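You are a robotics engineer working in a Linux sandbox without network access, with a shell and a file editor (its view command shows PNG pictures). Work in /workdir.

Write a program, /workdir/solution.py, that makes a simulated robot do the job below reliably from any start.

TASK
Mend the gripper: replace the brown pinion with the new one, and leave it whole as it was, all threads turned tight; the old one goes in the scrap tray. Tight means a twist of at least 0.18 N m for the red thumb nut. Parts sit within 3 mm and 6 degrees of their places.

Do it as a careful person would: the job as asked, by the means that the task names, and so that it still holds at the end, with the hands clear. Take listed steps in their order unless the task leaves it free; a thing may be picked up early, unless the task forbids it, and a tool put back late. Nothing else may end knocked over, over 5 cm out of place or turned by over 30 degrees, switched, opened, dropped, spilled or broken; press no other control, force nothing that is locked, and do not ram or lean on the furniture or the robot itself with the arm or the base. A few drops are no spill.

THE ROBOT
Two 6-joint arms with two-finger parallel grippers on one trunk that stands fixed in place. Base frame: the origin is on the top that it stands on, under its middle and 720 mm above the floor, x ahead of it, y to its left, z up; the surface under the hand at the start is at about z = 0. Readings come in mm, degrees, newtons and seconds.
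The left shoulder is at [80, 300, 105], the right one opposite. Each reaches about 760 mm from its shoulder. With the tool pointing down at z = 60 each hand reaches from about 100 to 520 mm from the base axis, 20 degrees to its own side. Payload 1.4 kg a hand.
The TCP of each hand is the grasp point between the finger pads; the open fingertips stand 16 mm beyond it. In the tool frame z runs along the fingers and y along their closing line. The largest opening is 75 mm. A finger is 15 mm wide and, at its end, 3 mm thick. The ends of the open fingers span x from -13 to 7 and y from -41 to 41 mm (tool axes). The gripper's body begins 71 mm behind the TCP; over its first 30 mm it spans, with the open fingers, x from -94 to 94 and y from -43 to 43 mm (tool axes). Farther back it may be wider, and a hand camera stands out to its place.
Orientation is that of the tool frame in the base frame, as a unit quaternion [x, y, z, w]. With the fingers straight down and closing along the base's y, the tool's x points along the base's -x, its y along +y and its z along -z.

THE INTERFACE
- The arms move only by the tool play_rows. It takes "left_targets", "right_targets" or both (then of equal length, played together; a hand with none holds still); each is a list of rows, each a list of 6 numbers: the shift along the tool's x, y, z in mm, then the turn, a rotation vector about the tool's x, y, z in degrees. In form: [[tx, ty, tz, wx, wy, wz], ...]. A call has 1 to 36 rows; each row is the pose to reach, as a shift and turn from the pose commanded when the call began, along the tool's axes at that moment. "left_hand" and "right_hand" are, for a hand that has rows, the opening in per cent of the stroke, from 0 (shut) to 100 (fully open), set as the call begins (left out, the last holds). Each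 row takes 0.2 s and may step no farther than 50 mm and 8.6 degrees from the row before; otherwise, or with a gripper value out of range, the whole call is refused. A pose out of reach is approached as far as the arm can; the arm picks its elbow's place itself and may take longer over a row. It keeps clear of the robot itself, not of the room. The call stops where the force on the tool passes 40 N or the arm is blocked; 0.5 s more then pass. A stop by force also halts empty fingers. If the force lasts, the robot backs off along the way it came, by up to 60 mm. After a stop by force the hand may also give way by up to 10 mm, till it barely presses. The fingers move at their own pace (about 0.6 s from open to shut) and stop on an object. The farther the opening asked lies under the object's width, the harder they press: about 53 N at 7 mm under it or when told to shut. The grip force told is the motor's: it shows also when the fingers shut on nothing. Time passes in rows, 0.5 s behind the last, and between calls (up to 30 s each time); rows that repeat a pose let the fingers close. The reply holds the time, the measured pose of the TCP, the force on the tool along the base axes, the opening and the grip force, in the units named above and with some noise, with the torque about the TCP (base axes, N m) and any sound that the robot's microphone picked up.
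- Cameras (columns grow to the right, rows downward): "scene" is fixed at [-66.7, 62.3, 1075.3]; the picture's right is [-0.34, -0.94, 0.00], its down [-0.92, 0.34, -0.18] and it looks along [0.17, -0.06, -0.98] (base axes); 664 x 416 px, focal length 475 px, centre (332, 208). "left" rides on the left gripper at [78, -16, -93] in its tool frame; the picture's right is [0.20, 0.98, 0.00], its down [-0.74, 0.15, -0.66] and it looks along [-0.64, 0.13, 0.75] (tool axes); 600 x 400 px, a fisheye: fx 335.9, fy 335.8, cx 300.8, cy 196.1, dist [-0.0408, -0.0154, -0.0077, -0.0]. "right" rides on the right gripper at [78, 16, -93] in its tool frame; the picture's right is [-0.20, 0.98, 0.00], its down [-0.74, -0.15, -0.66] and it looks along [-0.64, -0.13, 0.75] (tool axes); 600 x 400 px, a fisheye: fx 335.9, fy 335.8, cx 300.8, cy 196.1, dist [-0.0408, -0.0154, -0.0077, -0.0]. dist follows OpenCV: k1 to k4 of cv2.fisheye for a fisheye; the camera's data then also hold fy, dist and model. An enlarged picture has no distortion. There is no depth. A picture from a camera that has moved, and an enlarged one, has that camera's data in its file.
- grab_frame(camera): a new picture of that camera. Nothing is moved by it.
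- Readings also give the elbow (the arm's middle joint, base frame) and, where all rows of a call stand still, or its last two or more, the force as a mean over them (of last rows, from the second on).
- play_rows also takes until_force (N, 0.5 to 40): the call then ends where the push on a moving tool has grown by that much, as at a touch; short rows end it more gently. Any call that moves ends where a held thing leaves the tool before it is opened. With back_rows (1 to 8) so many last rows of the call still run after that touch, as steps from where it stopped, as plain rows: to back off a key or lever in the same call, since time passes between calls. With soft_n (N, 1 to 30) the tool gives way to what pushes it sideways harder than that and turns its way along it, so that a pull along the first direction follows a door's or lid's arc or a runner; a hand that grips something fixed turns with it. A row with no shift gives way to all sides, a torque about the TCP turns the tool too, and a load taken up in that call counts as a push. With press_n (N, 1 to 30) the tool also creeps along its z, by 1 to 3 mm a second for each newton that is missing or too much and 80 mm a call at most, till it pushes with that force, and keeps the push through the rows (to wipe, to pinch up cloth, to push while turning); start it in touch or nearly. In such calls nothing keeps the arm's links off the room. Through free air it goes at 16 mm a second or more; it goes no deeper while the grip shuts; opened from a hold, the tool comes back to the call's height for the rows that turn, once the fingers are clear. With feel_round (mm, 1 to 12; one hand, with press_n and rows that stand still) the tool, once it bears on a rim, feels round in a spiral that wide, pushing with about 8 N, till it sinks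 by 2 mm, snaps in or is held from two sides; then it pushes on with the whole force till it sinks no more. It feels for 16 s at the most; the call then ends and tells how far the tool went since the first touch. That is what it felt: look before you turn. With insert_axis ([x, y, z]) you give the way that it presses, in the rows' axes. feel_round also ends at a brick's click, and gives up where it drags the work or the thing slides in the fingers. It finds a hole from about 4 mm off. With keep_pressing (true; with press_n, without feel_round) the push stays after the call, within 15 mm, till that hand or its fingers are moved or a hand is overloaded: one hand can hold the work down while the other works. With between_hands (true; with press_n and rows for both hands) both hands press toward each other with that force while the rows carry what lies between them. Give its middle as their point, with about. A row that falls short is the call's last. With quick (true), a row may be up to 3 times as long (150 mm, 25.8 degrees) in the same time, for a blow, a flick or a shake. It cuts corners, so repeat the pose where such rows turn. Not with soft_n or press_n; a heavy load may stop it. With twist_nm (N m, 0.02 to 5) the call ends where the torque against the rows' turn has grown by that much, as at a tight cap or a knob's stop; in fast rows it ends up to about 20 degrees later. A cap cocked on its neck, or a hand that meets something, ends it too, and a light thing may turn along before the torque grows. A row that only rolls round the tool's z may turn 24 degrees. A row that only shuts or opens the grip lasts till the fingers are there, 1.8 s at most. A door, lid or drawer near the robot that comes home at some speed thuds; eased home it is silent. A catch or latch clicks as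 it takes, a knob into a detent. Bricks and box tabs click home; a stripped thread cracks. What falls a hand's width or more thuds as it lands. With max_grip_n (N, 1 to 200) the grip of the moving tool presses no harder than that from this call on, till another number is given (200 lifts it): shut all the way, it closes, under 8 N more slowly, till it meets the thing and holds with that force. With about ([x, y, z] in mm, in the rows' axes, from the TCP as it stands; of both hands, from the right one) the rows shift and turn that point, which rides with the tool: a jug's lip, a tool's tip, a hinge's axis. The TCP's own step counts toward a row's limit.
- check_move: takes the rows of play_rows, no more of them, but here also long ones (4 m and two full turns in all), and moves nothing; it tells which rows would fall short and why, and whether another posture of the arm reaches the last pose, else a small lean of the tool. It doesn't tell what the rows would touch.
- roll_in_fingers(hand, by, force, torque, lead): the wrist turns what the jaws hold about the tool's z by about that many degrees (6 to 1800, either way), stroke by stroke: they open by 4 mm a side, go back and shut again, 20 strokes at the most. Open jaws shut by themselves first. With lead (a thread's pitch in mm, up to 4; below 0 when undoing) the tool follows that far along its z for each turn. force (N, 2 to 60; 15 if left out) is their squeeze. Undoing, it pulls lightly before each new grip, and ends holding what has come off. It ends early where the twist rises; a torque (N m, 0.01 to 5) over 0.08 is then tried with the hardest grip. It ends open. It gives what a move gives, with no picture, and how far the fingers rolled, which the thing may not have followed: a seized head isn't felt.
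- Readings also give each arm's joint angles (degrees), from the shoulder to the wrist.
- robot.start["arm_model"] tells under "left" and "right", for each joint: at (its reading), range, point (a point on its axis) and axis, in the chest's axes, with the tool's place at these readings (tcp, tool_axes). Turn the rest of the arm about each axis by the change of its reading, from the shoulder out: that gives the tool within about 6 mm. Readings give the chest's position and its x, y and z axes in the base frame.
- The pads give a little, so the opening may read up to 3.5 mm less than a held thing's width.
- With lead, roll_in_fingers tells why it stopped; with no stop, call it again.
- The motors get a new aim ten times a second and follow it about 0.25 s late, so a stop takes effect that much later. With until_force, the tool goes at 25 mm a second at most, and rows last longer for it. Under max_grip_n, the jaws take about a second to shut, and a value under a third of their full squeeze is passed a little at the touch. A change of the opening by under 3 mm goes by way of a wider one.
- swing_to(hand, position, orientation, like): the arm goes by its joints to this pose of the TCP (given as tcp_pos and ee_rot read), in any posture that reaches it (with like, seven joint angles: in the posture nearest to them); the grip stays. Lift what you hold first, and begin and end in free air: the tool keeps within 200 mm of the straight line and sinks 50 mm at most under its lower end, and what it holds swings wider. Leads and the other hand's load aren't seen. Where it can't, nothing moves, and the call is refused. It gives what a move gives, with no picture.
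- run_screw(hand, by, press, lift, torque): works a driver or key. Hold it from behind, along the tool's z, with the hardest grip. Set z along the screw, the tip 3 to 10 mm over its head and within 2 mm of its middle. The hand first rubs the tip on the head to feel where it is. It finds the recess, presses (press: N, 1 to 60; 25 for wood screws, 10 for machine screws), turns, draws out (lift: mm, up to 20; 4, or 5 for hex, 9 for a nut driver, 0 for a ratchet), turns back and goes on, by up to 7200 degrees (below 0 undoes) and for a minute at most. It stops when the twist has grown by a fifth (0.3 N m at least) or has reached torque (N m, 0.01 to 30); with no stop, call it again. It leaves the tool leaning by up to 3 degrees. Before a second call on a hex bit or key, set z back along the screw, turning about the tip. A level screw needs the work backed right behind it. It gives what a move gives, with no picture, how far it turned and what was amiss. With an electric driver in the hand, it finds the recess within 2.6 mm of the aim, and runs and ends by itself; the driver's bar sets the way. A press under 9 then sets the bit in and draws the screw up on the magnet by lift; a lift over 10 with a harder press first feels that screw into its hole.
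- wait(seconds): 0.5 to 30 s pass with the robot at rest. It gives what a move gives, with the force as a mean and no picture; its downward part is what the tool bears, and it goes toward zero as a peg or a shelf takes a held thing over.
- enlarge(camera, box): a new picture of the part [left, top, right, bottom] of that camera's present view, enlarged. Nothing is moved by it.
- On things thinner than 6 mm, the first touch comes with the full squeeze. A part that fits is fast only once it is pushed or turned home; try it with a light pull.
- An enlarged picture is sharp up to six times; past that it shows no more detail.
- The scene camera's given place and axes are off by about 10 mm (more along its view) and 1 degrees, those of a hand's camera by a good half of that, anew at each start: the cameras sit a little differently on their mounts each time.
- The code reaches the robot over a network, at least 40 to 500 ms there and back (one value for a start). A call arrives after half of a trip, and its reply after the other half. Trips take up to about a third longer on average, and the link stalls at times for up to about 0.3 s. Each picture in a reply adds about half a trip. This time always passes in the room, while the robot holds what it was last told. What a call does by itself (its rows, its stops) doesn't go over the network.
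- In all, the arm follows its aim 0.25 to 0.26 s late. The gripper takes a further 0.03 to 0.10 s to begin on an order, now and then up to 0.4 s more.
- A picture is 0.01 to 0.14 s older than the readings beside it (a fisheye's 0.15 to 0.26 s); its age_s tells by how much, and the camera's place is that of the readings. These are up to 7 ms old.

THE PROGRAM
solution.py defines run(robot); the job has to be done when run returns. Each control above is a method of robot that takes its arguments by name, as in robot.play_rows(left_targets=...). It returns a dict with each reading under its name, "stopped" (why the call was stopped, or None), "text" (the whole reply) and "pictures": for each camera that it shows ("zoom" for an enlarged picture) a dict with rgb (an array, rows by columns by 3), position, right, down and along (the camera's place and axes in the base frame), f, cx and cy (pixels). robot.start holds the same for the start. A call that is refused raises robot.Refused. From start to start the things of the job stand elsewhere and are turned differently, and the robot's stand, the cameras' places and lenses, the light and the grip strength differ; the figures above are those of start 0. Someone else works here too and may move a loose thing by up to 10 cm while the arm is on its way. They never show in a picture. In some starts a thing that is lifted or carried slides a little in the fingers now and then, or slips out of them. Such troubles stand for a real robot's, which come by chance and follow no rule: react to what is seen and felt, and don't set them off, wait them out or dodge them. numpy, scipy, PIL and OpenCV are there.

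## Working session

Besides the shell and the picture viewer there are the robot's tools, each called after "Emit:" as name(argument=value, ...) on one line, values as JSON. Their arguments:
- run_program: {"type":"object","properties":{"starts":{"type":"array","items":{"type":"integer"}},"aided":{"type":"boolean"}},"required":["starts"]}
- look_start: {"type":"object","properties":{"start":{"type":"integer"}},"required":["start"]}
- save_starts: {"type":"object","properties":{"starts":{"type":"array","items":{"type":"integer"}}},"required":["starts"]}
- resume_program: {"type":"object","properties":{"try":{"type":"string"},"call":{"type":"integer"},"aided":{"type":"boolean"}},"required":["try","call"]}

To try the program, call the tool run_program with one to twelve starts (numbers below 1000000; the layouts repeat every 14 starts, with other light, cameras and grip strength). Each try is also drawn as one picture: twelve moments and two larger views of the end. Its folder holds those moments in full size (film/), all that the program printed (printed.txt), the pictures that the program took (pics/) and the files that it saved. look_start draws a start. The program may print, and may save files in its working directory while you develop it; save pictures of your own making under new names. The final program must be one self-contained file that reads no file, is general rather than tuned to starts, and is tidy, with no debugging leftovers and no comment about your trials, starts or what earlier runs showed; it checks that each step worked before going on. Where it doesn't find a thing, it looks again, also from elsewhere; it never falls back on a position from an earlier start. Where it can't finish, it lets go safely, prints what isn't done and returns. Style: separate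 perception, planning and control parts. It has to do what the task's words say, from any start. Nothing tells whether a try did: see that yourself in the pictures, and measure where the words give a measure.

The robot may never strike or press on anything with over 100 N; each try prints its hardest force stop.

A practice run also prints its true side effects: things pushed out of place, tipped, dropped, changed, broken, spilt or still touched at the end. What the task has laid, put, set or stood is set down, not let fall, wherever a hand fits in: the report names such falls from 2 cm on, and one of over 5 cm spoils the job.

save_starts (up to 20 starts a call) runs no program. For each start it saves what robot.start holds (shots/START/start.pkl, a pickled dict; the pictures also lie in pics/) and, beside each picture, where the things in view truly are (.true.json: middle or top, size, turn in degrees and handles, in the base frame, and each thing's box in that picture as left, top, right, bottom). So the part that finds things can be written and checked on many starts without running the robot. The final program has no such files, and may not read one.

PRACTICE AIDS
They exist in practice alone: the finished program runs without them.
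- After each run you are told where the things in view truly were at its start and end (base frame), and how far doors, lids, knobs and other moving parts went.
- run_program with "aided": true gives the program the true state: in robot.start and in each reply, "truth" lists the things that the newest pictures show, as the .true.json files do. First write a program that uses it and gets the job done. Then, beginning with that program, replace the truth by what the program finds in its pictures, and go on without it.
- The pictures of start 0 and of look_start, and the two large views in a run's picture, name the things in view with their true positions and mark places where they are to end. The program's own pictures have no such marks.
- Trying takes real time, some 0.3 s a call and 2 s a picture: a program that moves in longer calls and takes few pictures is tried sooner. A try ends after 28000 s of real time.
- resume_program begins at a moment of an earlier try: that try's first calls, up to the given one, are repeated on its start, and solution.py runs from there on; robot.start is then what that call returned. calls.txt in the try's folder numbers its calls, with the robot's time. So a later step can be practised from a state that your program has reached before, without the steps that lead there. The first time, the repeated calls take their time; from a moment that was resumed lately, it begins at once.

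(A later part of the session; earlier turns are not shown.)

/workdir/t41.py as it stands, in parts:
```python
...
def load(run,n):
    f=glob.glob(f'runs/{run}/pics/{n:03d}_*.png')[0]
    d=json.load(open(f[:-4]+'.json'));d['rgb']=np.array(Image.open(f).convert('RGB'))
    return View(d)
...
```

Emit:
run_program(starts=[177,178,179,180,181,182,183,184,185,190,191,192])

```text
start 177: the program ran to its end; ended at 1320 s after 925 calls; force stops 0; side effects: none; picture: runs/043_start177/film.png
truly, at the start (base frame, mm): gripper body middle [122.0, -476.0, 31.0], turned -167.0 degrees; new pinion middle [147.0, -311.0, 5.0], turned 115.0 degrees; yellow jaw middle [137.0, -484.0, 52.0], turned -167.0 degrees; yellow jaw middle [108.0, -468.0, 52.0], turned 13.0 degrees; slotted cover middle [122.0, -476.0, 53.0], turned -167.0 degrees; red thumb nut middle [179.0, -464.0, 69.0], turned -167.0 degrees; red thumb nut middle [66.0, -489.0, 69.0], turned -167.0 degrees; brown pinion middle [122.0, -476.0, 33.0], turned -167.0 degrees; leaflet middle [419.0, -292.0, 133.0], turned -83.0 degrees; scrap tray middle [69.0, -160.0, 14.0], turned 150.0 degrees
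truly, at the end (base frame, mm): gripper body middle [123.0, -475.0, 31.0], turned -168.0 degrees; new pinion middle [123.0, -475.0, 33.0], turned 100.0 degrees; yellow jaw middle [137.0, -484.0, 52.0], turned -168.0 degrees; yellow jaw middle [110.0, -466.0, 52.0], turned 12.0 degrees; slotted cover middle [123.0, -475.0, 53.0], turned -168.0 degrees; red thumb nut middle [180.0, -463.0, 69.0], turned 111.0 degrees; red thumb nut middle [66.0, -487.0, 69.0], turned 111.0 degrees; leaflet middle [419.0, -292.0, 133.0], turned -83.0 degrees; scrap tray middle [69.0, -160.0, 14.0], turned 150.0 degrees
A thumb nut is turned tight, with a twist of 0.41 N m as read.
A thumb nut is turned tight, with a twist of 0.39 N m as read.
The gripper is mended, and the brown pinion is in the scrap tray.

start 178: the program ran to its end; ended at 1351 s after 849 calls; force stops 0; side effects: none; picture: runs/043_start178/film.png
truly, at the start (base frame, mm): gripper body middle [109.0, -530.0, 31.0], turned -35.0 degrees; new pinion middle [26.0, -690.0, 5.0], turned -105.0 degrees; yellow jaw middle [105.0, -513.0, 52.0], turned -35.0 degrees; yellow jaw middle [113.0, -546.0, 52.0], turned 145.0 degrees; slotted cover middle [109.0, -530.0, 53.0], turned -35.0 degrees; red thumb nut middle [62.0, -496.0, 69.0], turned -35.0 degrees; red thumb nut middle [156.0, -563.0, 69.0], turned -35.0 degrees; grip scrap top [282.0, -97.0, 4.0], turned -85.0 degrees; leaflet middle [381.0, -438.0, 133.0], turned -104.0 degrees; scrap tray middle [282.0, -97.0, 14.0], turned -85.0 degrees
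truly, at the end (base frame, mm): gripper body middle [113.0, -527.0, 31.0], turned -40.0 degrees; new pinion middle [113.0, -527.0, 33.0], turned -133.0 degrees; yellow jaw middle [111.0, -511.0, 52.0], turned -40.0 degrees; yellow jaw middle [115.0, -543.0, 52.0], turned 140.0 degrees; slotted cover middle [113.0, -527.0, 53.0], turned -40.0 degrees; red thumb nut middle [69.0, -490.0, 69.0], turned -123.0 degrees; red thumb nut middle [158.0, -564.0, 69.0], turned -75.0 degrees; leaflet middle [381.0, -438.0, 133.0], turned -104.0 degrees; scrap tray middle [282.0, -97.0, 14.0], turned -85.0 degrees
A thumb nut is turned tight, with a twist of 0.38 N m as read.
A thumb nut is turned tight, with a twist of 0.40 N m as read.
The gripper is mended, and the brown pinion is in the scrap tray.

start 179: the program ran to its end; ended at 3134 s after 1865 calls; force stops 0; side effects: none; picture: runs/043_start179/film.png
truly, at the start (base frame, mm): gripper body middle [203.0, 215.0, 31.0], turned -95.0 degrees; new pinion middle [95.0, 134.0, 5.0], turned -104.0 degrees; yellow jaw middle [215.0, 227.0, 52.0], turned -95.0 degrees; yellow jaw middle [191.0, 204.0, 52.0], turned 85.0 degrees; slotted cover middle [203.0, 215.0, 53.0], turned -95.0 degrees; red thumb nut middle [207.0, 273.0, 69.0], turned -95.0 degrees; red thumb nut middle [198.0, 158.0, 69.0], turned -95.0 degrees; brown pinion middle [203.0, 215.0, 33.0], turned -95.0 degrees; grip scrap top [156.0, 456.0, 4.0], turned -113.0 degrees; leaflet middle [430.0, 294.0, 133.0], turned -69.0 degrees; scrap tray middle [156.0, 456.0, 14.0], turned -113.0 degrees
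truly, at the end (base frame, mm): gripper body middle [257.0, 177.0, 31.0], turned 171.0 degrees; new pinion middle [257.0, 177.0, 33.0], turned -101.0 degrees; yellow jaw middle [267.0, 164.0, 52.0], turned 171.0 degrees; yellow jaw middle [247.0, 190.0, 52.0], turned -9.0 degrees; slotted cover middle [257.0, 178.0, 53.0], turned 171.0 degrees; red thumb nut middle [314.0, 168.0, 69.0], turned 33.0 degrees; red thumb nut middle [200.0, 187.0, 69.0], turned 78.0 degrees; brown pinion middle [155.0, 457.0, 9.0], turned -8.0 degrees; grip scrap top [156.0, 456.0, 4.0], turned -113.0 degrees; leaflet middle [430.0, 294.0, 133.0], turned -69.0 degrees; scrap tray middle [156.0, 456.0, 14.0], turned -113.0 degrees
A thumb nut is turned tight, with a twist of 0.43 N m as read.
A setback while trying to put in the thumb nut: the fingers caught on the gripper.
A setback while trying to put in the thumb nut: the fingers caught on the gripper.
A setback while trying to put in the thumb nut: the nut doesn't show on its stud.
A setback while trying to put in the thumb nut: the thumb nut doesn't go in.
A setback while trying to put in the thumb nut: the thumb nut doesn't go in.
A setback while trying to put in the thumb nut: the thumb nut doesn't go in.
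A setback while trying to put in the thumb nut: the nut doesn't show on its stud.
Stopped: could not put in the thumb nut: the nut doesn't show on its stud.
Not done: put in the thumb nut

start 180: the program ran to its end; ended at 1321 s after 886 calls; force stops 0; side effects: none; picture: runs/043_start180/film.png
truly, at the start (base frame, mm): gripper body middle [179.0, 201.0, 31.0], turned -80.0 degrees; new pinion middle [119.0, 66.0, 5.0], turned 21.0 degrees; yellow jaw middle [188.0, 216.0, 52.0], turned -80.0 degrees; yellow jaw middle [171.0, 187.0, 52.0], turned 100.0 degrees; slotted cover middle [179.0, 201.0, 53.0], turned -80.0 degrees; red thumb nut middle [169.0, 258.0, 69.0], turned -80.0 degrees; red thumb nut middle [190.0, 144.0, 69.0], turned -80.0 degrees; brown pinion middle [179.0, 201.0, 33.0], turned -80.0 degrees; grip scrap top [238.0, 420.0, 4.0], turned -132.0 degrees; scrap tray middle [238.0, 420.0, 14.0], turned -132.0 degrees; leaflet middle [487.0, 369.0, 133.0], turned -104.0 degrees
truly, at the end (base frame, mm): gripper body middle [203.0, 187.0, 31.0], turned -72.0 degrees; new pinion middle [203.0, 187.0, 33.0], turned 106.0 degrees; yellow jaw middle [210.0, 201.0, 52.0], turned -72.0 degrees; yellow jaw middle [197.0, 172.0, 52.0], turned 108.0 degrees; slotted cover middle [203.0, 187.0, 53.0], turned -71.0 degrees; red thumb nut middle [185.0, 242.0, 69.0], turned -61.0 degrees; red thumb nut middle [222.0, 132.0, 69.0], turned -151.0 degrees; brown pinion middle [237.0, 420.0, 9.0], turned -27.0 degrees; grip scrap top [238.0, 419.0, 4.0], turned -132.0 degrees; scrap tray middle [238.0, 419.0, 14.0], turned -132.0 degrees; leaflet middle [491.0, 367.0, 133.0], turned -103.0 degrees
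A setback while trying to put in the jaw: a pose was out of reach.
A thumb nut is turned tight, with a twist of 0.40 N m as read.
A thumb nut is turned tight, with a twist of 0.38 N m as read.
The gripper is mended, and the brown pinion is in the scrap tray.

start 181: the program ran to its end; ended at 1444 s after 847 calls; force stops 0; side effects: none; picture: runs/043_start181/film.png
truly, at the start (base frame, mm): gripper body middle [271.0, 194.0, 31.0], turned -69.0 degrees; new pinion middle [79.0, 114.0, 5.0], turned -91.0 degrees; yellow jaw middle [277.0, 210.0, 52.0], turned -69.0 degrees; yellow jaw middle [265.0, 178.0, 52.0], turned 111.0 degrees; slotted cover middle [271.0, 194.0, 53.0], turned -69.0 degrees; red thumb nut middle [250.0, 248.0, 69.0], turned -69.0 degrees; red thumb nut middle [292.0, 140.0, 69.0], turned -69.0 degrees; brown pinion middle [271.0, 194.0, 33.0], turned -69.0 degrees; grip scrap top [287.0, 425.0, 4.0], turned -120.0 degrees; leaflet middle [501.0, 312.0, 133.0], turned -97.0 degrees; scrap tray middle [287.0, 425.0, 14.0], turned -120.0 degrees
truly, at the end (base frame, mm): gripper body middle [272.0, 194.0, 31.0], turned -66.0 degrees; new pinion middle [272.0, 194.0, 33.0], turned 23.0 degrees; yellow jaw middle [276.0, 210.0, 52.0], turned -67.0 degrees; yellow jaw middle [266.0, 179.0, 52.0], turned 114.0 degrees; slotted cover middle [271.0, 194.0, 53.0], turned -67.0 degrees; red thumb nut middle [249.0, 247.0, 69.0], turned -102.0 degrees; red thumb nut middle [295.0, 141.0, 69.0], turned -152.0 degrees; brown pinion middle [286.0, 425.0, 9.0], turned -46.0 degrees; grip scrap top [287.0, 425.0, 4.0], turned -120.0 degrees; scrap tray middle [287.0, 425.0, 14.0], turned -120.0 degrees; leaflet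 middle [501.0, 312.0, 133.0], turned -97.0 degrees
A thumb nut is turned tight, with a twist of 0.52 N m as read.
A thumb nut is turned tight, with a twist of 0.33 N m as read.
The gripper is mended, and the brown pinion is in the scrap tray.

start 182: the program ran to its end; ended at 1608 s after 984 calls; force stops 0; side effects: none; picture: runs/043_start182/film.png
truly, at the start (base frame, mm): gripper body middle [198.0, -205.0, 31.0], turned -2.0 degrees; new pinion middle [49.0, -535.0, 5.0], turned 100.0 degrees; yellow jaw middle [186.0, -194.0, 52.0], turned -2.0 degrees; yellow jaw middle [210.0, -217.0, 52.0], turned 178.0 degrees; slotted cover middle [198.0, -205.0, 53.0], turned -2.0 degrees; red thumb nut middle [140.0, -203.0, 69.0], turned -2.0 degrees; red thumb nut middle [256.0, -208.0, 69.0], turned -2.0 degrees; brown pinion middle [198.0, -205.0, 33.0], turned -2.0 degrees; grip scrap top [112.0, 156.0, 4.0], turned -83.0 degrees; leaflet middle [486.0, -97.0, 133.0], turned -103.0 degrees; scrap tray middle [112.0, 156.0, 14.0], turned -83.0 degrees
truly, at the end (base frame, mm): gripper body middle [234.0, -270.0, 31.0], turned -31.0 degrees; new pinion middle [233.0, -270.0, 33.0], turned -122.0 degrees; yellow jaw middle [229.0, -254.0, 52.0], turned -30.0 degrees; yellow jaw middle [238.0, -285.0, 52.0], turned 149.0 degrees; slotted cover middle [233.0, -270.0, 53.0], turned -31.0 degrees; red thumb nut middle [184.0, -240.0, 69.0], turned -112.0 degrees; red thumb nut middle [283.0, -299.0, 69.0], turned -112.0 degrees; brown pinion middle [115.0, 158.0, 9.0], turned -98.0 degrees; grip scrap top [112.0, 156.0, 4.0], turned -83.0 degrees; leaflet middle [486.0, -97.0, 133.0], turned -103.0 degrees
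A thumb nut is turned tight, with a twist of 0.41 N m as read.
A setback while trying to put in the thumb nut: the nut doesn't show on its stud.
A setback while trying to put in the thumb nut: the nut doesn't show on its stud.
A setback while trying to put in the thumb nut: the nut doesn't show on its stud.
A setback while trying to put in the thumb nut: the nut doesn't show on its stud.
A setback while trying to put in the thumb nut: the nut doesn't show on its stud.
A setback while trying to put in the thumb nut: the nut doesn't show on its stud.
A setback while trying to put in the thumb nut: the nut doesn't show on its stud.
A setback while trying to put in the thumb nut: the arm stopped (out of reach).
Stopped: could not put in the thumb nut: the arm stopped (out of reach).
Not done: put in the thumb nut

start 183: the program ran to its end; ended at 1489 s after 865 calls; force stops 0; side effects: none; picture: runs/043_start183/film.png
truly, at the start (base frame, mm): gripper body middle [301.0, 204.0, 31.0], turned -161.0 degrees; new pinion middle [205.0, 67.0, 5.0], turned -46.0 degrees; yellow jaw middle [316.0, 198.0, 52.0], turned -161.0 degrees; yellow jaw middle [285.0, 210.0, 52.0], turned 19.0 degrees; slotted cover middle [301.0, 204.0, 53.0], turned -161.0 degrees; red thumb nut middle [355.0, 224.0, 69.0], turned -161.0 degrees; red thumb nut middle [246.0, 185.0, 69.0], turned -161.0 degrees; brown pinion middle [301.0, 204.0, 33.0], turned -161.0 degrees; grip scrap top [193.0, 362.0, 4.0], turned -91.0 degrees; leaflet middle [523.0, 154.0, 133.0], turned -91.0 degrees; scrap tray middle [193.0, 362.0, 14.0], turned -91.0 degrees
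truly, at the end (base frame, mm): gripper body middle [299.0, 206.0, 31.0], turned -159.0 degrees; new pinion middle [299.0, 206.0, 33.0], turned -70.0 degrees; yellow jaw middle [314.0, 200.0, 52.0], turned -159.0 degrees; yellow jaw middle [284.0, 212.0, 52.0], turned 21.0 degrees; slotted cover middle [299.0, 207.0, 53.0], turned -159.0 degrees; red thumb nut middle [353.0, 227.0, 69.0], turned 165.0 degrees; red thumb nut middle [245.0, 185.0, 69.0], turned 129.0 degrees; brown pinion middle [192.0, 361.0, 9.0], turned -46.0 degrees; grip scrap top [193.0, 362.0, 4.0], turned -91.0 degrees; scrap tray middle [193.0, 362.0, 14.0], turned -91.0 degrees; leaflet middle [523.0, 154.0, 133.0], turned -91.0 degrees
A setback while trying to put in the jaw: the fingers shut to 0 mm on the jaw.
A thumb nut is turned tight, with a twist of 0.33 N m as read.
A thumb nut is turned tight, with a twist of 0.35 N m as read.
The gripper is mended, and the brown pinion is in the scrap tray.

start 184: the program ran to its end; ended at 1248 s after 836 calls; force stops 0; side effects: none; picture: runs/043_start184/film.png
truly, at the start (base frame, mm): gripper body middle [71.0, -521.0, 31.0], turned -91.0 degrees; new pinion middle [-45.0, -566.0, 5.0], turned -111.0 degrees; yellow jaw middle [82.0, -508.0, 52.0], turned -91.0 degrees; yellow jaw middle [60.0, -533.0, 52.0], turned 89.0 degrees; slotted cover middle [71.0, -521.0, 53.0], turned -91.0 degrees; red thumb nut middle [71.0, -463.0, 69.0], turned -91.0 degrees; red thumb nut middle [70.0, -579.0, 69.0], turned -91.0 degrees; brown pinion middle [71.0, -521.0, 33.0], turned -91.0 degrees; grip scrap top [233.0, -145.0, 4.0], turned -86.0 degrees; leaflet middle [429.0, -351.0, 133.0], turned -100.0 degrees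; scrap tray middle [233.0, -145.0, 14.0], turned -86.0 degrees
truly, at the end (base frame, mm): gripper body middle [73.0, -521.0, 31.0], turned -93.0 degrees; new pinion middle [73.0, -521.0, 33.0], turned -94.0 degrees; yellow jaw middle [85.0, -509.0, 52.0], turned -92.0 degrees; yellow jaw middle [61.0, -532.0, 52.0], turned 87.0 degrees; slotted cover middle [73.0, -520.0, 53.0], turned -93.0 degrees; red thumb nut middle [76.0, -463.0, 69.0], turned -169.0 degrees; red thumb nut middle [70.0, -579.0, 69.0], turned -171.0 degrees; brown pinion middle [234.0, -147.0, 9.0], turned -41.0 degrees; grip scrap top [233.0, -145.0, 4.0], turned -86.0 degrees; leaflet middle [429.0, -351.0, 133.0], turned -100.0 degrees; scrap tray middle [233.0, -145.0, 14.0], turned -86.0 degrees
A thumb nut is turned tight, with a twist of 0.33 N m as read.
A thumb nut is turned tight, with a twist of 0.34 N m as read.
The gripper is mended, and the brown pinion is in the scrap tray.

start 185: the program ran to its end; ended at 1314 s after 941 calls; force stops 0; side effects: none; picture: runs/043_start185/film.png
truly, at the start (base frame, mm): gripper body middle [231.0, -352.0, 31.0], turned -56.0 degrees; new pinion middle [43.0, -434.0, 5.0], turned -107.0 degrees; yellow jaw middle [233.0, -336.0, 52.0], turned -56.0 degrees; yellow jaw middle [228.0, -369.0, 52.0], turned 124.0 degrees; slotted cover middle [231.0, -352.0, 53.0], turned -56.0 degrees; red thumb nut middle [198.0, -304.0, 69.0], turned -56.0 degrees; red thumb nut middle [263.0, -400.0, 69.0], turned -56.0 degrees; brown pinion middle [231.0, -352.0, 33.0], turned -56.0 degrees; grip scrap top [294.0, -127.0, 4.0], turned 102.0 degrees; leaflet middle [535.0, -217.0, 133.0], turned -89.0 degrees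; scrap tray middle [294.0, -127.0, 14.0], turned 102.0 degrees
truly, at the end (base frame, mm): gripper body middle [246.0, -354.0, 31.0], turned -61.0 degrees; new pinion middle [246.0, -354.0, 33.0], turned 27.0 degrees; yellow jaw middle [250.0, -339.0, 52.0], turned -61.0 degrees; yellow jaw middle [242.0, -370.0, 52.0], turned 119.0 degrees; slotted cover middle [247.0, -355.0, 53.0], turned -61.0 degrees; red thumb nut middle [218.0, -304.0, 69.0], turned -97.0 degrees; red thumb nut middle [275.0, -405.0, 69.0], turned -140.0 degrees; brown pinion middle [293.0, -129.0, 9.0], turned -33.0 degrees; grip scrap top [294.0, -127.0, 4.0], turned 102.0 degrees; scrap tray middle [294.0, -127.0, 14.0], turned 102.0 degrees; leaflet middle [535.0, -217.0, 133.0], turned -89.0 degrees
A thumb nut is turned tight, with a twist of 0.36 N m as read.
A thumb nut is turned tight, with a twist of 0.36 N m as read.
The gripper is mended, and the brown pinion is in the scrap tray.

start 190: the program ran to its end; ended at 1323 s after 872 calls; force stops 0; side effects: none; picture: runs/043_start190/film.png
truly, at the start (base frame, mm): gripper body middle [141.0, -106.0, 31.0], turned -47.0 degrees; new pinion middle [231.0, -220.0, 5.0], turned 114.0 degrees; yellow jaw middle [141.0, -89.0, 52.0], turned -47.0 degrees; yellow jaw middle [142.0, -123.0, 52.0], turned 133.0 degrees; slotted cover middle [141.0, -106.0, 53.0], turned -47.0 degrees; red thumb nut middle [102.0, -64.0, 69.0], turned -47.0 degrees; red thumb nut middle [181.0, -148.0, 69.0], turned -47.0 degrees; grip scrap top [119.0, 94.0, 4.0], turned -108.0 degrees; leaflet middle [482.0, -109.0, 133.0], turned -104.0 degrees; scrap tray middle [119.0, 94.0, 14.0], turned -108.0 degrees
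truly, at the end (base frame, mm): gripper body middle [142.0, -106.0, 31.0], turned -48.0 degrees; new pinion middle [142.0, -107.0, 33.0], turned 131.0 degrees; yellow jaw middle [142.0, -90.0, 52.0], turned -48.0 degrees; yellow jaw middle [143.0, -123.0, 52.0], turned 132.0 degrees; slotted cover middle [142.0, -107.0, 53.0], turned -48.0 degrees; red thumb nut middle [103.0, -64.0, 69.0], turned -175.0 degrees; red thumb nut middle [182.0, -149.0, 69.0], turned -79.0 degrees; brown pinion middle [119.0, 94.0, 9.0], turned -33.0 degrees; grip scrap top [119.0, 94.0, 4.0], turned -108.0 degrees; scrap tray middle [119.0, 94.0, 14.0], turned -108.0 degrees; leaflet middle [482.0, -109.0, 133.0], turned -104.0 degrees
A thumb nut is turned tight, with a twist of 0.34 N m as read.
A thumb nut is turned tight, with a twist of 0.40 N m as read.
The gripper is mended, and the brown pinion is in the scrap tray.

start 191: the program ran to its end; ended at 1356 s after 922 calls; force stops 0; side effects: none; picture: runs/043_start191/film.png
truly, at the start (base frame, mm): gripper body middle [122.0, -476.0, 31.0], turned -167.0 degrees; new pinion middle [147.0, -311.0, 5.0], turned 115.0 degrees; yellow jaw middle [137.0, -484.0, 52.0], turned -167.0 degrees; yellow jaw middle [108.0, -468.0, 52.0], turned 13.0 degrees; slotted cover middle [122.0, -476.0, 53.0], turned -167.0 degrees; red thumb nut middle [179.0, -464.0, 69.0], turned -167.0 degrees; red thumb nut middle [66.0, -489.0, 69.0], turned -167.0 degrees; brown pinion middle [122.0, -476.0, 33.0], turned -167.0 degrees; grip scrap top [69.0, -160.0, 4.0], turned 150.0 degrees; leaflet middle [419.0, -292.0, 133.0], turned -83.0 degrees; scrap tray middle [69.0, -160.0, 14.0], turned 150.0 degrees
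truly, at the end (base frame, mm): gripper body middle [121.0, -472.0, 31.0], turned -168.0 degrees; new pinion middle [121.0, -472.0, 33.0], turned 99.0 degrees; yellow jaw middle [135.0, -481.0, 52.0], turned -169.0 degrees; yellow jaw middle [108.0, -464.0, 52.0], turned 12.0 degrees; slotted cover middle [122.0, -472.0, 53.0], turned -168.0 degrees; red thumb nut middle [178.0, -460.0, 69.0], turned 112.0 degrees; red thumb nut middle [65.0, -484.0, 69.0], turned 109.0 degrees; brown pinion middle [69.0, -159.0, 9.0], turned -46.0 degrees; grip scrap top [69.0, -160.0, 4.0], turned 150.0 degrees; leaflet middle [419.0, -292.0, 133.0], turned -83.0 degrees; scrap tray middle [69.0, -160.0, 14.0], turned 150.0 degrees
A thumb nut is turned tight, with a twist of 0.40 N m as read.
A thumb nut is turned tight, with a twist of 0.36 N m as read.
The gripper is mended, and the brown pinion is in the scrap tray.

start 192: the program ran to its end; ended at 1387 s after 819 calls; force stops 0; side effects: none; picture: runs/043_start192/film.png
truly, at the start (base frame, mm): gripper body middle [109.0, -530.0, 31.0], turned -35.0 degrees; new pinion middle [26.0, -690.0, 5.0], turned -105.0 degrees; yellow jaw middle [105.0, -513.0, 52.0], turned -35.0 degrees; yellow jaw middle [113.0, -546.0, 52.0], turned 145.0 degrees; slotted cover middle [109.0, -530.0, 53.0], turned -35.0 degrees; red thumb nut middle [62.0, -496.0, 69.0], turned -35.0 degrees; red thumb nut middle [156.0, -563.0, 69.0], turned -35.0 degrees; grip scrap top [282.0, -97.0, 4.0], turned -85.0 degrees; leaflet middle [381.0, -438.0, 133.0], turned -104.0 degrees; scrap tray middle [282.0, -97.0, 14.0], turned -85.0 degrees
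truly, at the end (base frame, mm): gripper body middle [111.0, -528.0, 31.0], turned -38.0 degrees; new pinion middle [111.0, -528.0, 33.0], turned -130.0 degrees; yellow jaw middle [109.0, -512.0, 52.0], turned -38.0 degrees; yellow jaw middle [114.0, -545.0, 52.0], turned 142.0 degrees; slotted cover middle [111.0, -528.0, 53.0], turned -38.0 degrees; red thumb nut middle [65.0, -492.0, 69.0], turned -118.0 degrees; red thumb nut middle [157.0, -564.0, 69.0], turned -77.0 degrees; brown pinion middle [283.0, -96.0, 9.0], turned 110.0 degrees; leaflet middle [381.0, -438.0, 133.0], turned -104.0 degrees; scrap tray middle [282.0, -97.0, 14.0], turned -85.0 degrees
A thumb nut is turned tight, with a twist of 0.41 N m as read.
A thumb nut is turned tight, with a twist of 0.43 N m as read.
The gripper is mended, and the brown pinion is in the scrap tray.
```

View /workdir/runs/043_start179/film.png

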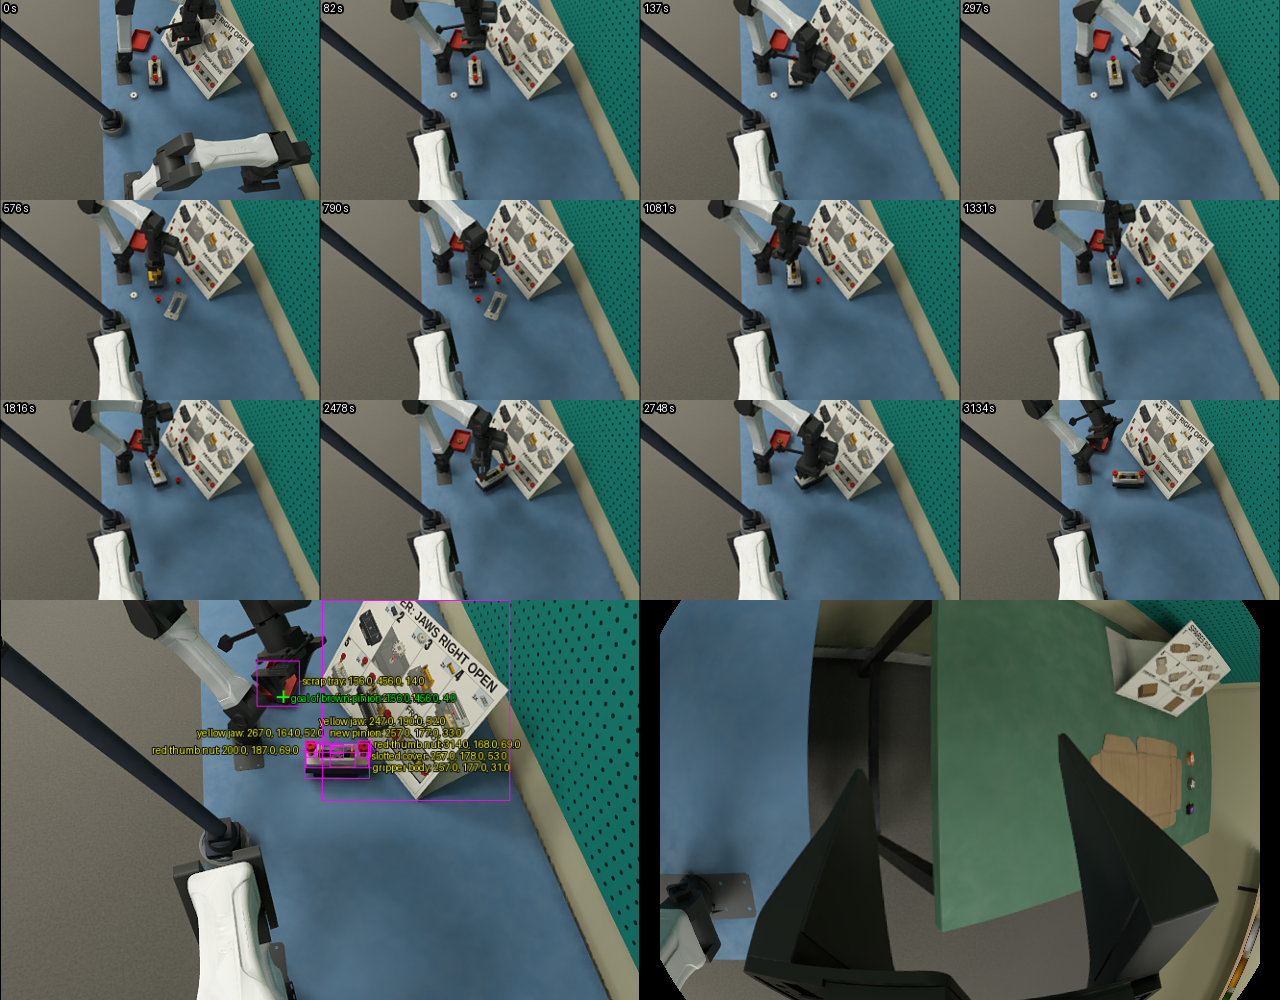

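View /workdir/runs/043_start182/film.png

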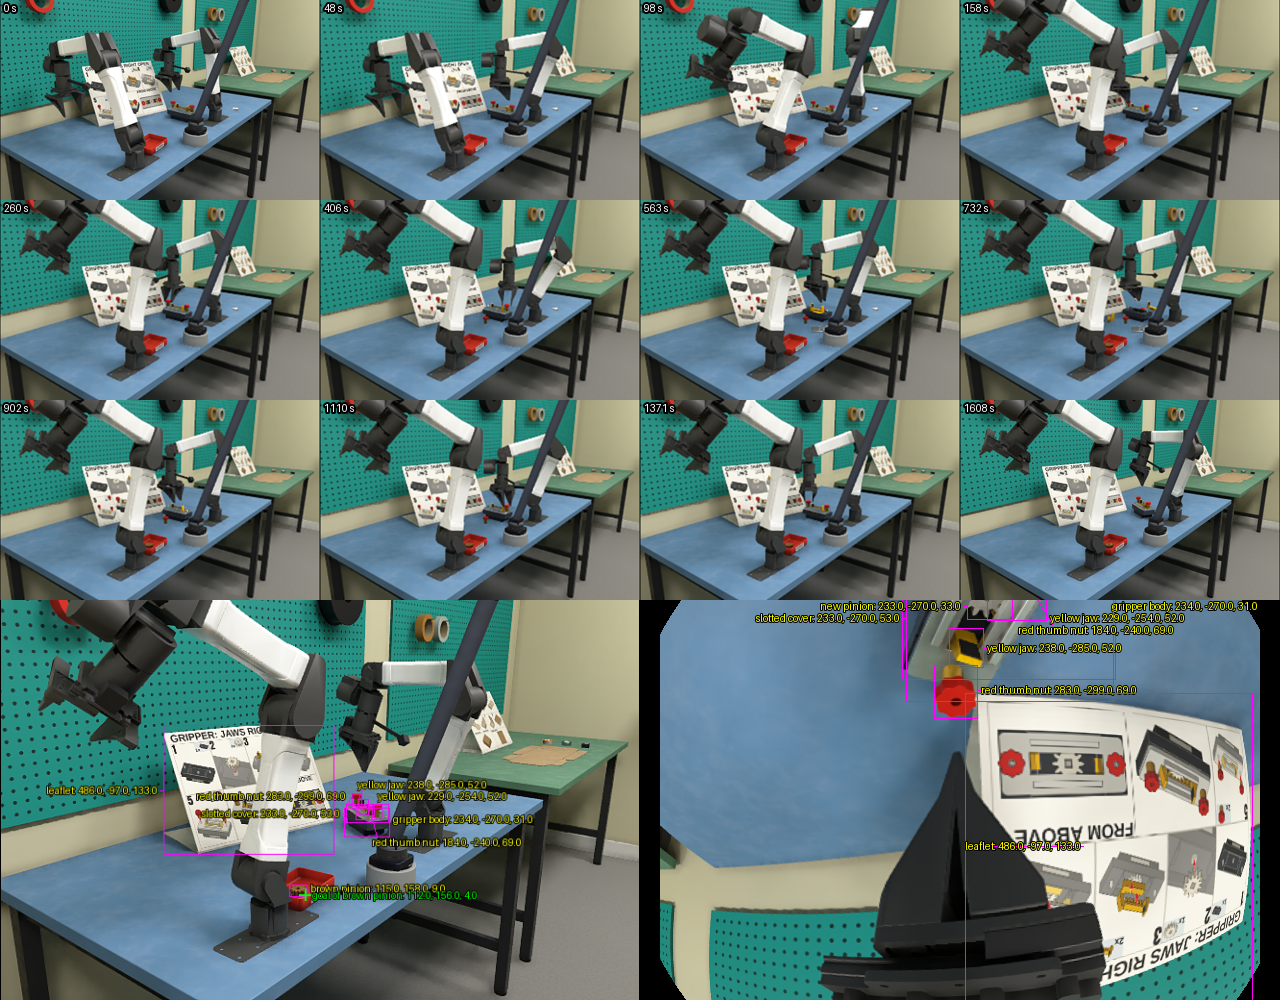

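```bash
cd /workdir && cat pm.py t41.py; head -5 runs/043_start182/calls.txt | cut -c1-300; sed -n 800,1000p runs/043_start182/calls.txt | cut -c1-100 | awk '{printf "%s | ", $0} NR%3==0{print ""}'; ls runs/043_start182/pics | tail -30
```

```text
"pm.py RUN a b [cols size]: labelled montage of the pictures numbered a..b -> /tmp/m.png"
import sys,glob,os
from PIL import Image,ImageDraw
fs=sorted((int(os.path.basename(f).split('_')[0]),f) for f in glob.glob(f'runs/{sys.argv[1]}/pics/*.png'))
fs=[x for x in fs if int(sys.argv[2])<=x[0]<=int(sys.argv[3])]
cols=int(sys.argv[4]) if len(sys.argv)>4 else 5;s=int(sys.argv[5]) if len(sys.argv)>5 else 240
W=Image.new('RGB',(s*cols,s*((len(fs)+cols-1)//cols)))
for j,(n,f) in enumerate(fs):
    im=Image.open(f).convert('RGB');im.thumbnail((s,s));ImageDraw.Draw(im).text((3,3),str(n),fill=(255,255,0));W.paste(im,(s*(j%cols),s*(j//cols)))
W.save('/tmp/m.png');print([n for n,_ in fs])
"offline: fit the body in saved pictures of a built run"
from harness import *
from tools import *
from k_job import *
import json,glob
from PIL import Image
def load(run,n):
    f=glob.glob(f'runs/{run}/pics/{n:03d}_*.png')[0]
    d=json.load(open(f[:-4]+'.json'));d['rgb']=np.array(Image.open(f).convert('RGB'))
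    return View(d)
def site_with(nuts):
    s=Site();s.old.fitted=None;s.new.fitted=s.new.seat
    for i,n in enumerate(s.nuts): n.fitted=n.seat if i in nuts else None
    return s
if __name__=='__main__':
    run=sys.argv[1];x,y,yaw=map(float,sys.argv[2].split(','));nuts=[int(c) for c in sys.argv[3]];w=float(sys.argv[4])
    s=site_with(nuts);shape=s.assembly();ims=[]
    for n in map(int,sys.argv[5:]):
        v=load(run,n);screen=hand_shape(w).placed(inverse(CAMERA_MOUNT['right']))
        g=inverse(v.given)@flat(x,y,0,yaw)
        fits=[locate_shape(v,shape,g@pose((0,0,dz),(rx,ry,0)),screen,25,range(-12,13,4),(12,12,12,4,4,8)) for dz in (-8,0,8) for rx,ry in ((0,0),(4,0),(-4,0),(0,4),(0,-4))]
        f=max(fits,key=lambda f:f.score)
        f2=identify(v,BODY,shape,f.placed,screen,14,(-10,-5,0,5,10),(8,8,5,2,2,8))
        print(n,'s%.2f n%d'%(f.score,f.count),six(v.given@f.placed),'again s%.2f'%f2.score,np.round(sorted([q.score for q in fits])[::-1][:8],2))
        im=overlay(v,[(shape,f.placed)],screen,gain=1.2);k=400/max(im.shape[:2]);ims.append(cv2.resize(im,None,fx=k,fy=k,interpolation=cv2.INTER_AREA))
    sheet(ims,'/tmp/m.png',3)
1 1.5 s play_rows
2 5.5 s play_rows
3 5.7 s grab_frame
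4 8.0 s play_rows
5 8.3 s grab_frame
800 1348.1 s play_rows | 801 1348.3 s enlarge | 802 1351.0 s play_rows | 
803 1352.3 s play_rows | 804 1352.6 s enlarge | 805 1355.0 s play_rows | 
806 1356.4 s play_rows | 807 1356.7 s enlarge | 808 1358.9 s play_rows | 
809 1360.1 s play_rows | 810 1360.3 s enlarge | 811 1362.6 s play_rows | 
812 1364.1 s play_rows | 813 1364.4 s enlarge | 814 1368.7 s play_rows | 
815 1369.9 s play_rows | 816 1371.0 s play_rows | 817 1372.6 s play_rows | 
818 1374.2 s play_rows | 819 1375.3 s play_rows | 820 1376.5 s play_rows | 
821 1376.8 s enlarge | 822 1379.0 s play_rows | 823 1380.4 s play_rows | 
824 1380.7 s enlarge | 825 1382.8 s play_rows | 826 1384.2 s play_rows | 
827 1384.4 s enlarge | 828 1386.5 s play_rows | 829 1387.9 s play_rows | 
830 1388.2 s enlarge | 831 1390.5 s play_rows | 832 1391.9 s play_rows | 
833 1392.1 s enlarge | 834 1394.7 s play_rows | 835 1396.1 s play_rows | 
836 1396.4 s enlarge | 837 1398.7 s play_rows | 838 1400.1 s play_rows | 
839 1400.4 s enlarge | 840 1402.3 s play_rows | 841 1403.5 s play_rows | 
842 1403.8 s enlarge | 843 1405.8 s play_rows | 844 1407.0 s play_rows | 
845 1407.2 s enlarge | 846 1409.2 s play_rows | 847 1410.8 s play_rows | 
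848 1412.4 s play_rows | 849 1412.7 s enlarge | 850 1416.3 s play_rows | 
851 1417.5 s play_rows | 852 1418.7 s play_rows | 853 1420.2 s play_rows | 
854 1421.8 s play_rows | 855 1423.0 s play_rows | 856 1424.1 s play_rows | 
857 1424.4 s enlarge | 858 1426.3 s play_rows | 859 1427.9 s play_rows | 
860 1429.5 s play_rows | 861 1431.6 s play_rows | 862 1432.0 s check_move | 
863 1434.1 s play_rows | 864 1434.4 s enlarge | 865 1435.6 s enlarge | 
866 1437.3 s check_move | 867 1439.6 s play_rows | 868 1439.8 s enlarge | 
869 1441.2 s check_move | 870 1443.1 s play_rows | 871 1443.4 s enlarge | 
872 1444.1 s check_move | 873 1446.2 s play_rows | 874 1446.5 s enlarge | 
875 1447.8 s enlarge | 876 1449.5 s check_move | 877 1451.5 s play_rows | 
878 1451.8 s enlarge | 879 1453.2 s check_move | 880 1454.7 s play_rows | 
881 1455.0 s enlarge | 882 1455.8 s check_move | 883 1457.9 s play_rows | 
884 1458.1 s enlarge | 885 1459.4 s enlarge | 886 1461.2 s check_move | 
887 1463.2 s play_rows | 888 1463.4 s enlarge | 889 1464.8 s check_move | 
890 1466.3 s play_rows | 891 1466.6 s enlarge | 892 1467.4 s check_move | 
893 1469.5 s play_rows | 894 1469.8 s enlarge | 895 1471.1 s enlarge | 
896 1472.8 s check_move | 897 1474.8 s play_rows | 898 1475.1 s enlarge | 
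899 1476.4 s check_move | 900 1478.0 s play_rows | 901 1478.3 s enlarge | 
902 1479.1 s check_move | 903 1481.3 s play_rows | 904 1481.6 s enlarge | 
905 1483.0 s enlarge | 906 1484.8 s check_move | 907 1486.8 s play_rows | 
908 1487.0 s enlarge | 909 1488.4 s check_move | 910 1490.0 s play_rows | 
911 1490.2 s enlarge | 912 1491.0 s check_move | 913 1493.1 s play_rows | 
914 1493.3 s enlarge | 915 1494.6 s enlarge | 916 1496.4 s check_move | 
917 1498.5 s play_rows | 918 1498.8 s enlarge | 919 1500.1 s check_move | 
920 1501.7 s play_rows | 921 1501.9 s enlarge | 922 1502.7 s check_move | 
923 1504.8 s play_rows | 924 1505.1 s enlarge | 925 1506.5 s check_move | 
926 1507.7 s play_rows | 927 1508.0 s enlarge | 928 1509.3 s enlarge | 
929 1511.0 s check_move | 930 1513.2 s play_rows | 931 1513.4 s enlarge | 
932 1514.8 s check_move | 933 1516.4 s play_rows | 934 1516.7 s enlarge | 
935 1517.8 s check_move | 936 1519.8 s play_rows | 937 1520.1 s enlarge | 
938 1522.1 s play_rows | 939 1523.9 s play_rows | 940 1525.0 s play_rows | 
941 1526.6 s play_rows | 942 1528.4 s play_rows | 943 1528.7 s enlarge | 
944 1530.9 s enlarge | 945 1531.6 s check_move | 946 1532.0 s check_move | 
947 1533.2 s play_rows | 948 1534.6 s play_rows | 949 1534.9 s enlarge | 
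950 1536.1 s grab_frame | 951 1538.0 s check_move | 952 1540.4 s play_rows | 
953 1540.7 s grab_frame | 954 1542.9 s check_move | 955 1546.3 s play_rows | 
956 1546.6 s grab_frame | 957 1548.5 s check_move | 958 1553.9 s play_rows | 
959 1554.2 s grab_frame | 960 1555.9 s check_move | 961 1559.7 s play_rows | 
962 1564.1 s play_rows | 963 1564.3 s grab_frame | 964 1566.8 s play_rows | 
965 1567.1 s grab_frame | 966 1569.6 s play_rows | 967 1569.9 s grab_frame | 
968 1571.2 s play_rows | 969 1572.7 s play_rows | 970 1574.3 s play_rows | 
971 1575.1 s check_move | 972 1581.0 s play_rows | 973 1583.2 s play_rows | 
974 1584.9 s play_rows | 975 1585.2 s enlarge | 976 1592.3 s play_rows | 
977 1593.1 s check_move | 978 1594.8 s play_rows | 979 1598.0 s play_rows | 
980 1599.5 s play_rows | 981 1599.8 s enlarge | 982 1605.5 s play_rows | 
983 1605.8 s check_move | 984 1607.7 s play_rows | 962_zoom.json
962_zoom.png
965_zoom.json
965_zoom.png
968_zoom.json
968_zoom.png
969_zoom.json
969_zoom.png
972_zoom.json
972_zoom.png
975_zoom.json
975_zoom.png
978_zoom.json
978_zoom.png
979_zoom.json
979_zoom.png
982_zoom.json
982_zoom.png
985_zoom.json
985_zoom.png
988_zoom.json
988_zoom.png
991_zoom.json
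991_zoom.png
992_zoom.json
992_zoom.png
995_zoom.json
995_zoom.png
998_zoom.json
998_zoom.png
```

```bash
cd /workdir && python - <<'E'
import glob,json,os,numpy as np
for run in ('043_start182','043_start179'):
    fs=sorted((int(os.path.basename(f).split('_')[0]),f) for f in glob.glob(f'runs/{run}/pics/*.json'))
    print(run,len(fs),fs[-1][0]); 
    print(json.load(open(fs[-5][1])))
E
python pm.py 043_start182 700 1200 10 120; cp /tmp/m.png /tmp/m182.png
```

```text
043_start182 195 1046
{'position': [101.2, -97.8, 381.2], 'right': [0.8801, 0.4017, 0.2531], 'down': [0.3297, -0.9007, 0.2831], 'along': [0.3416, -0.1656, -0.9251], 'f': 335.9, 'cx': 300.8, 'cy': 196.1, 'fy': 335.8, 'dist': [-0.0408, -0.0154, -0.0077, -0.0], 'model': 'fisheye', 'age_s': 0.176}
043_start179 317 1939
{'position': [132.4, 230.1, 215.2], 'right': [0.5163, 0.8556, -0.0388], 'down': [0.6245, -0.3452, 0.7007], 'along': [0.5861, -0.386, -0.7125], 'f': 765.7, 'cx': 278.1, 'cy': 373.0, 'age_s': 0.175}
[700, 703, 706, 709, 712, 715, 719, 725, 728, 731, 734, 737, 740, 743, 746, 749, 756, 757, 761, 769, 774, 775, 779, 788, 803, 821, 835, 845, 851, 854, 857, 860, 863, 866, 869, 872, 875, 884, 887, 890, 893, 896, 899, 902, 905, 908, 912, 920, 927, 928, 931, 934, 938, 939, 942, 945, 948, 949, 952, 955, 958, 959, 962, 965, 968, 969, 972, 975, 978, 979, 982, 985, 988, 991, 992, 995, 998, 1002, 1008, 1009, 1014, 1015, 1018, 1021, 1024, 1028, 1030, 1032, 1040, 1046]
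```

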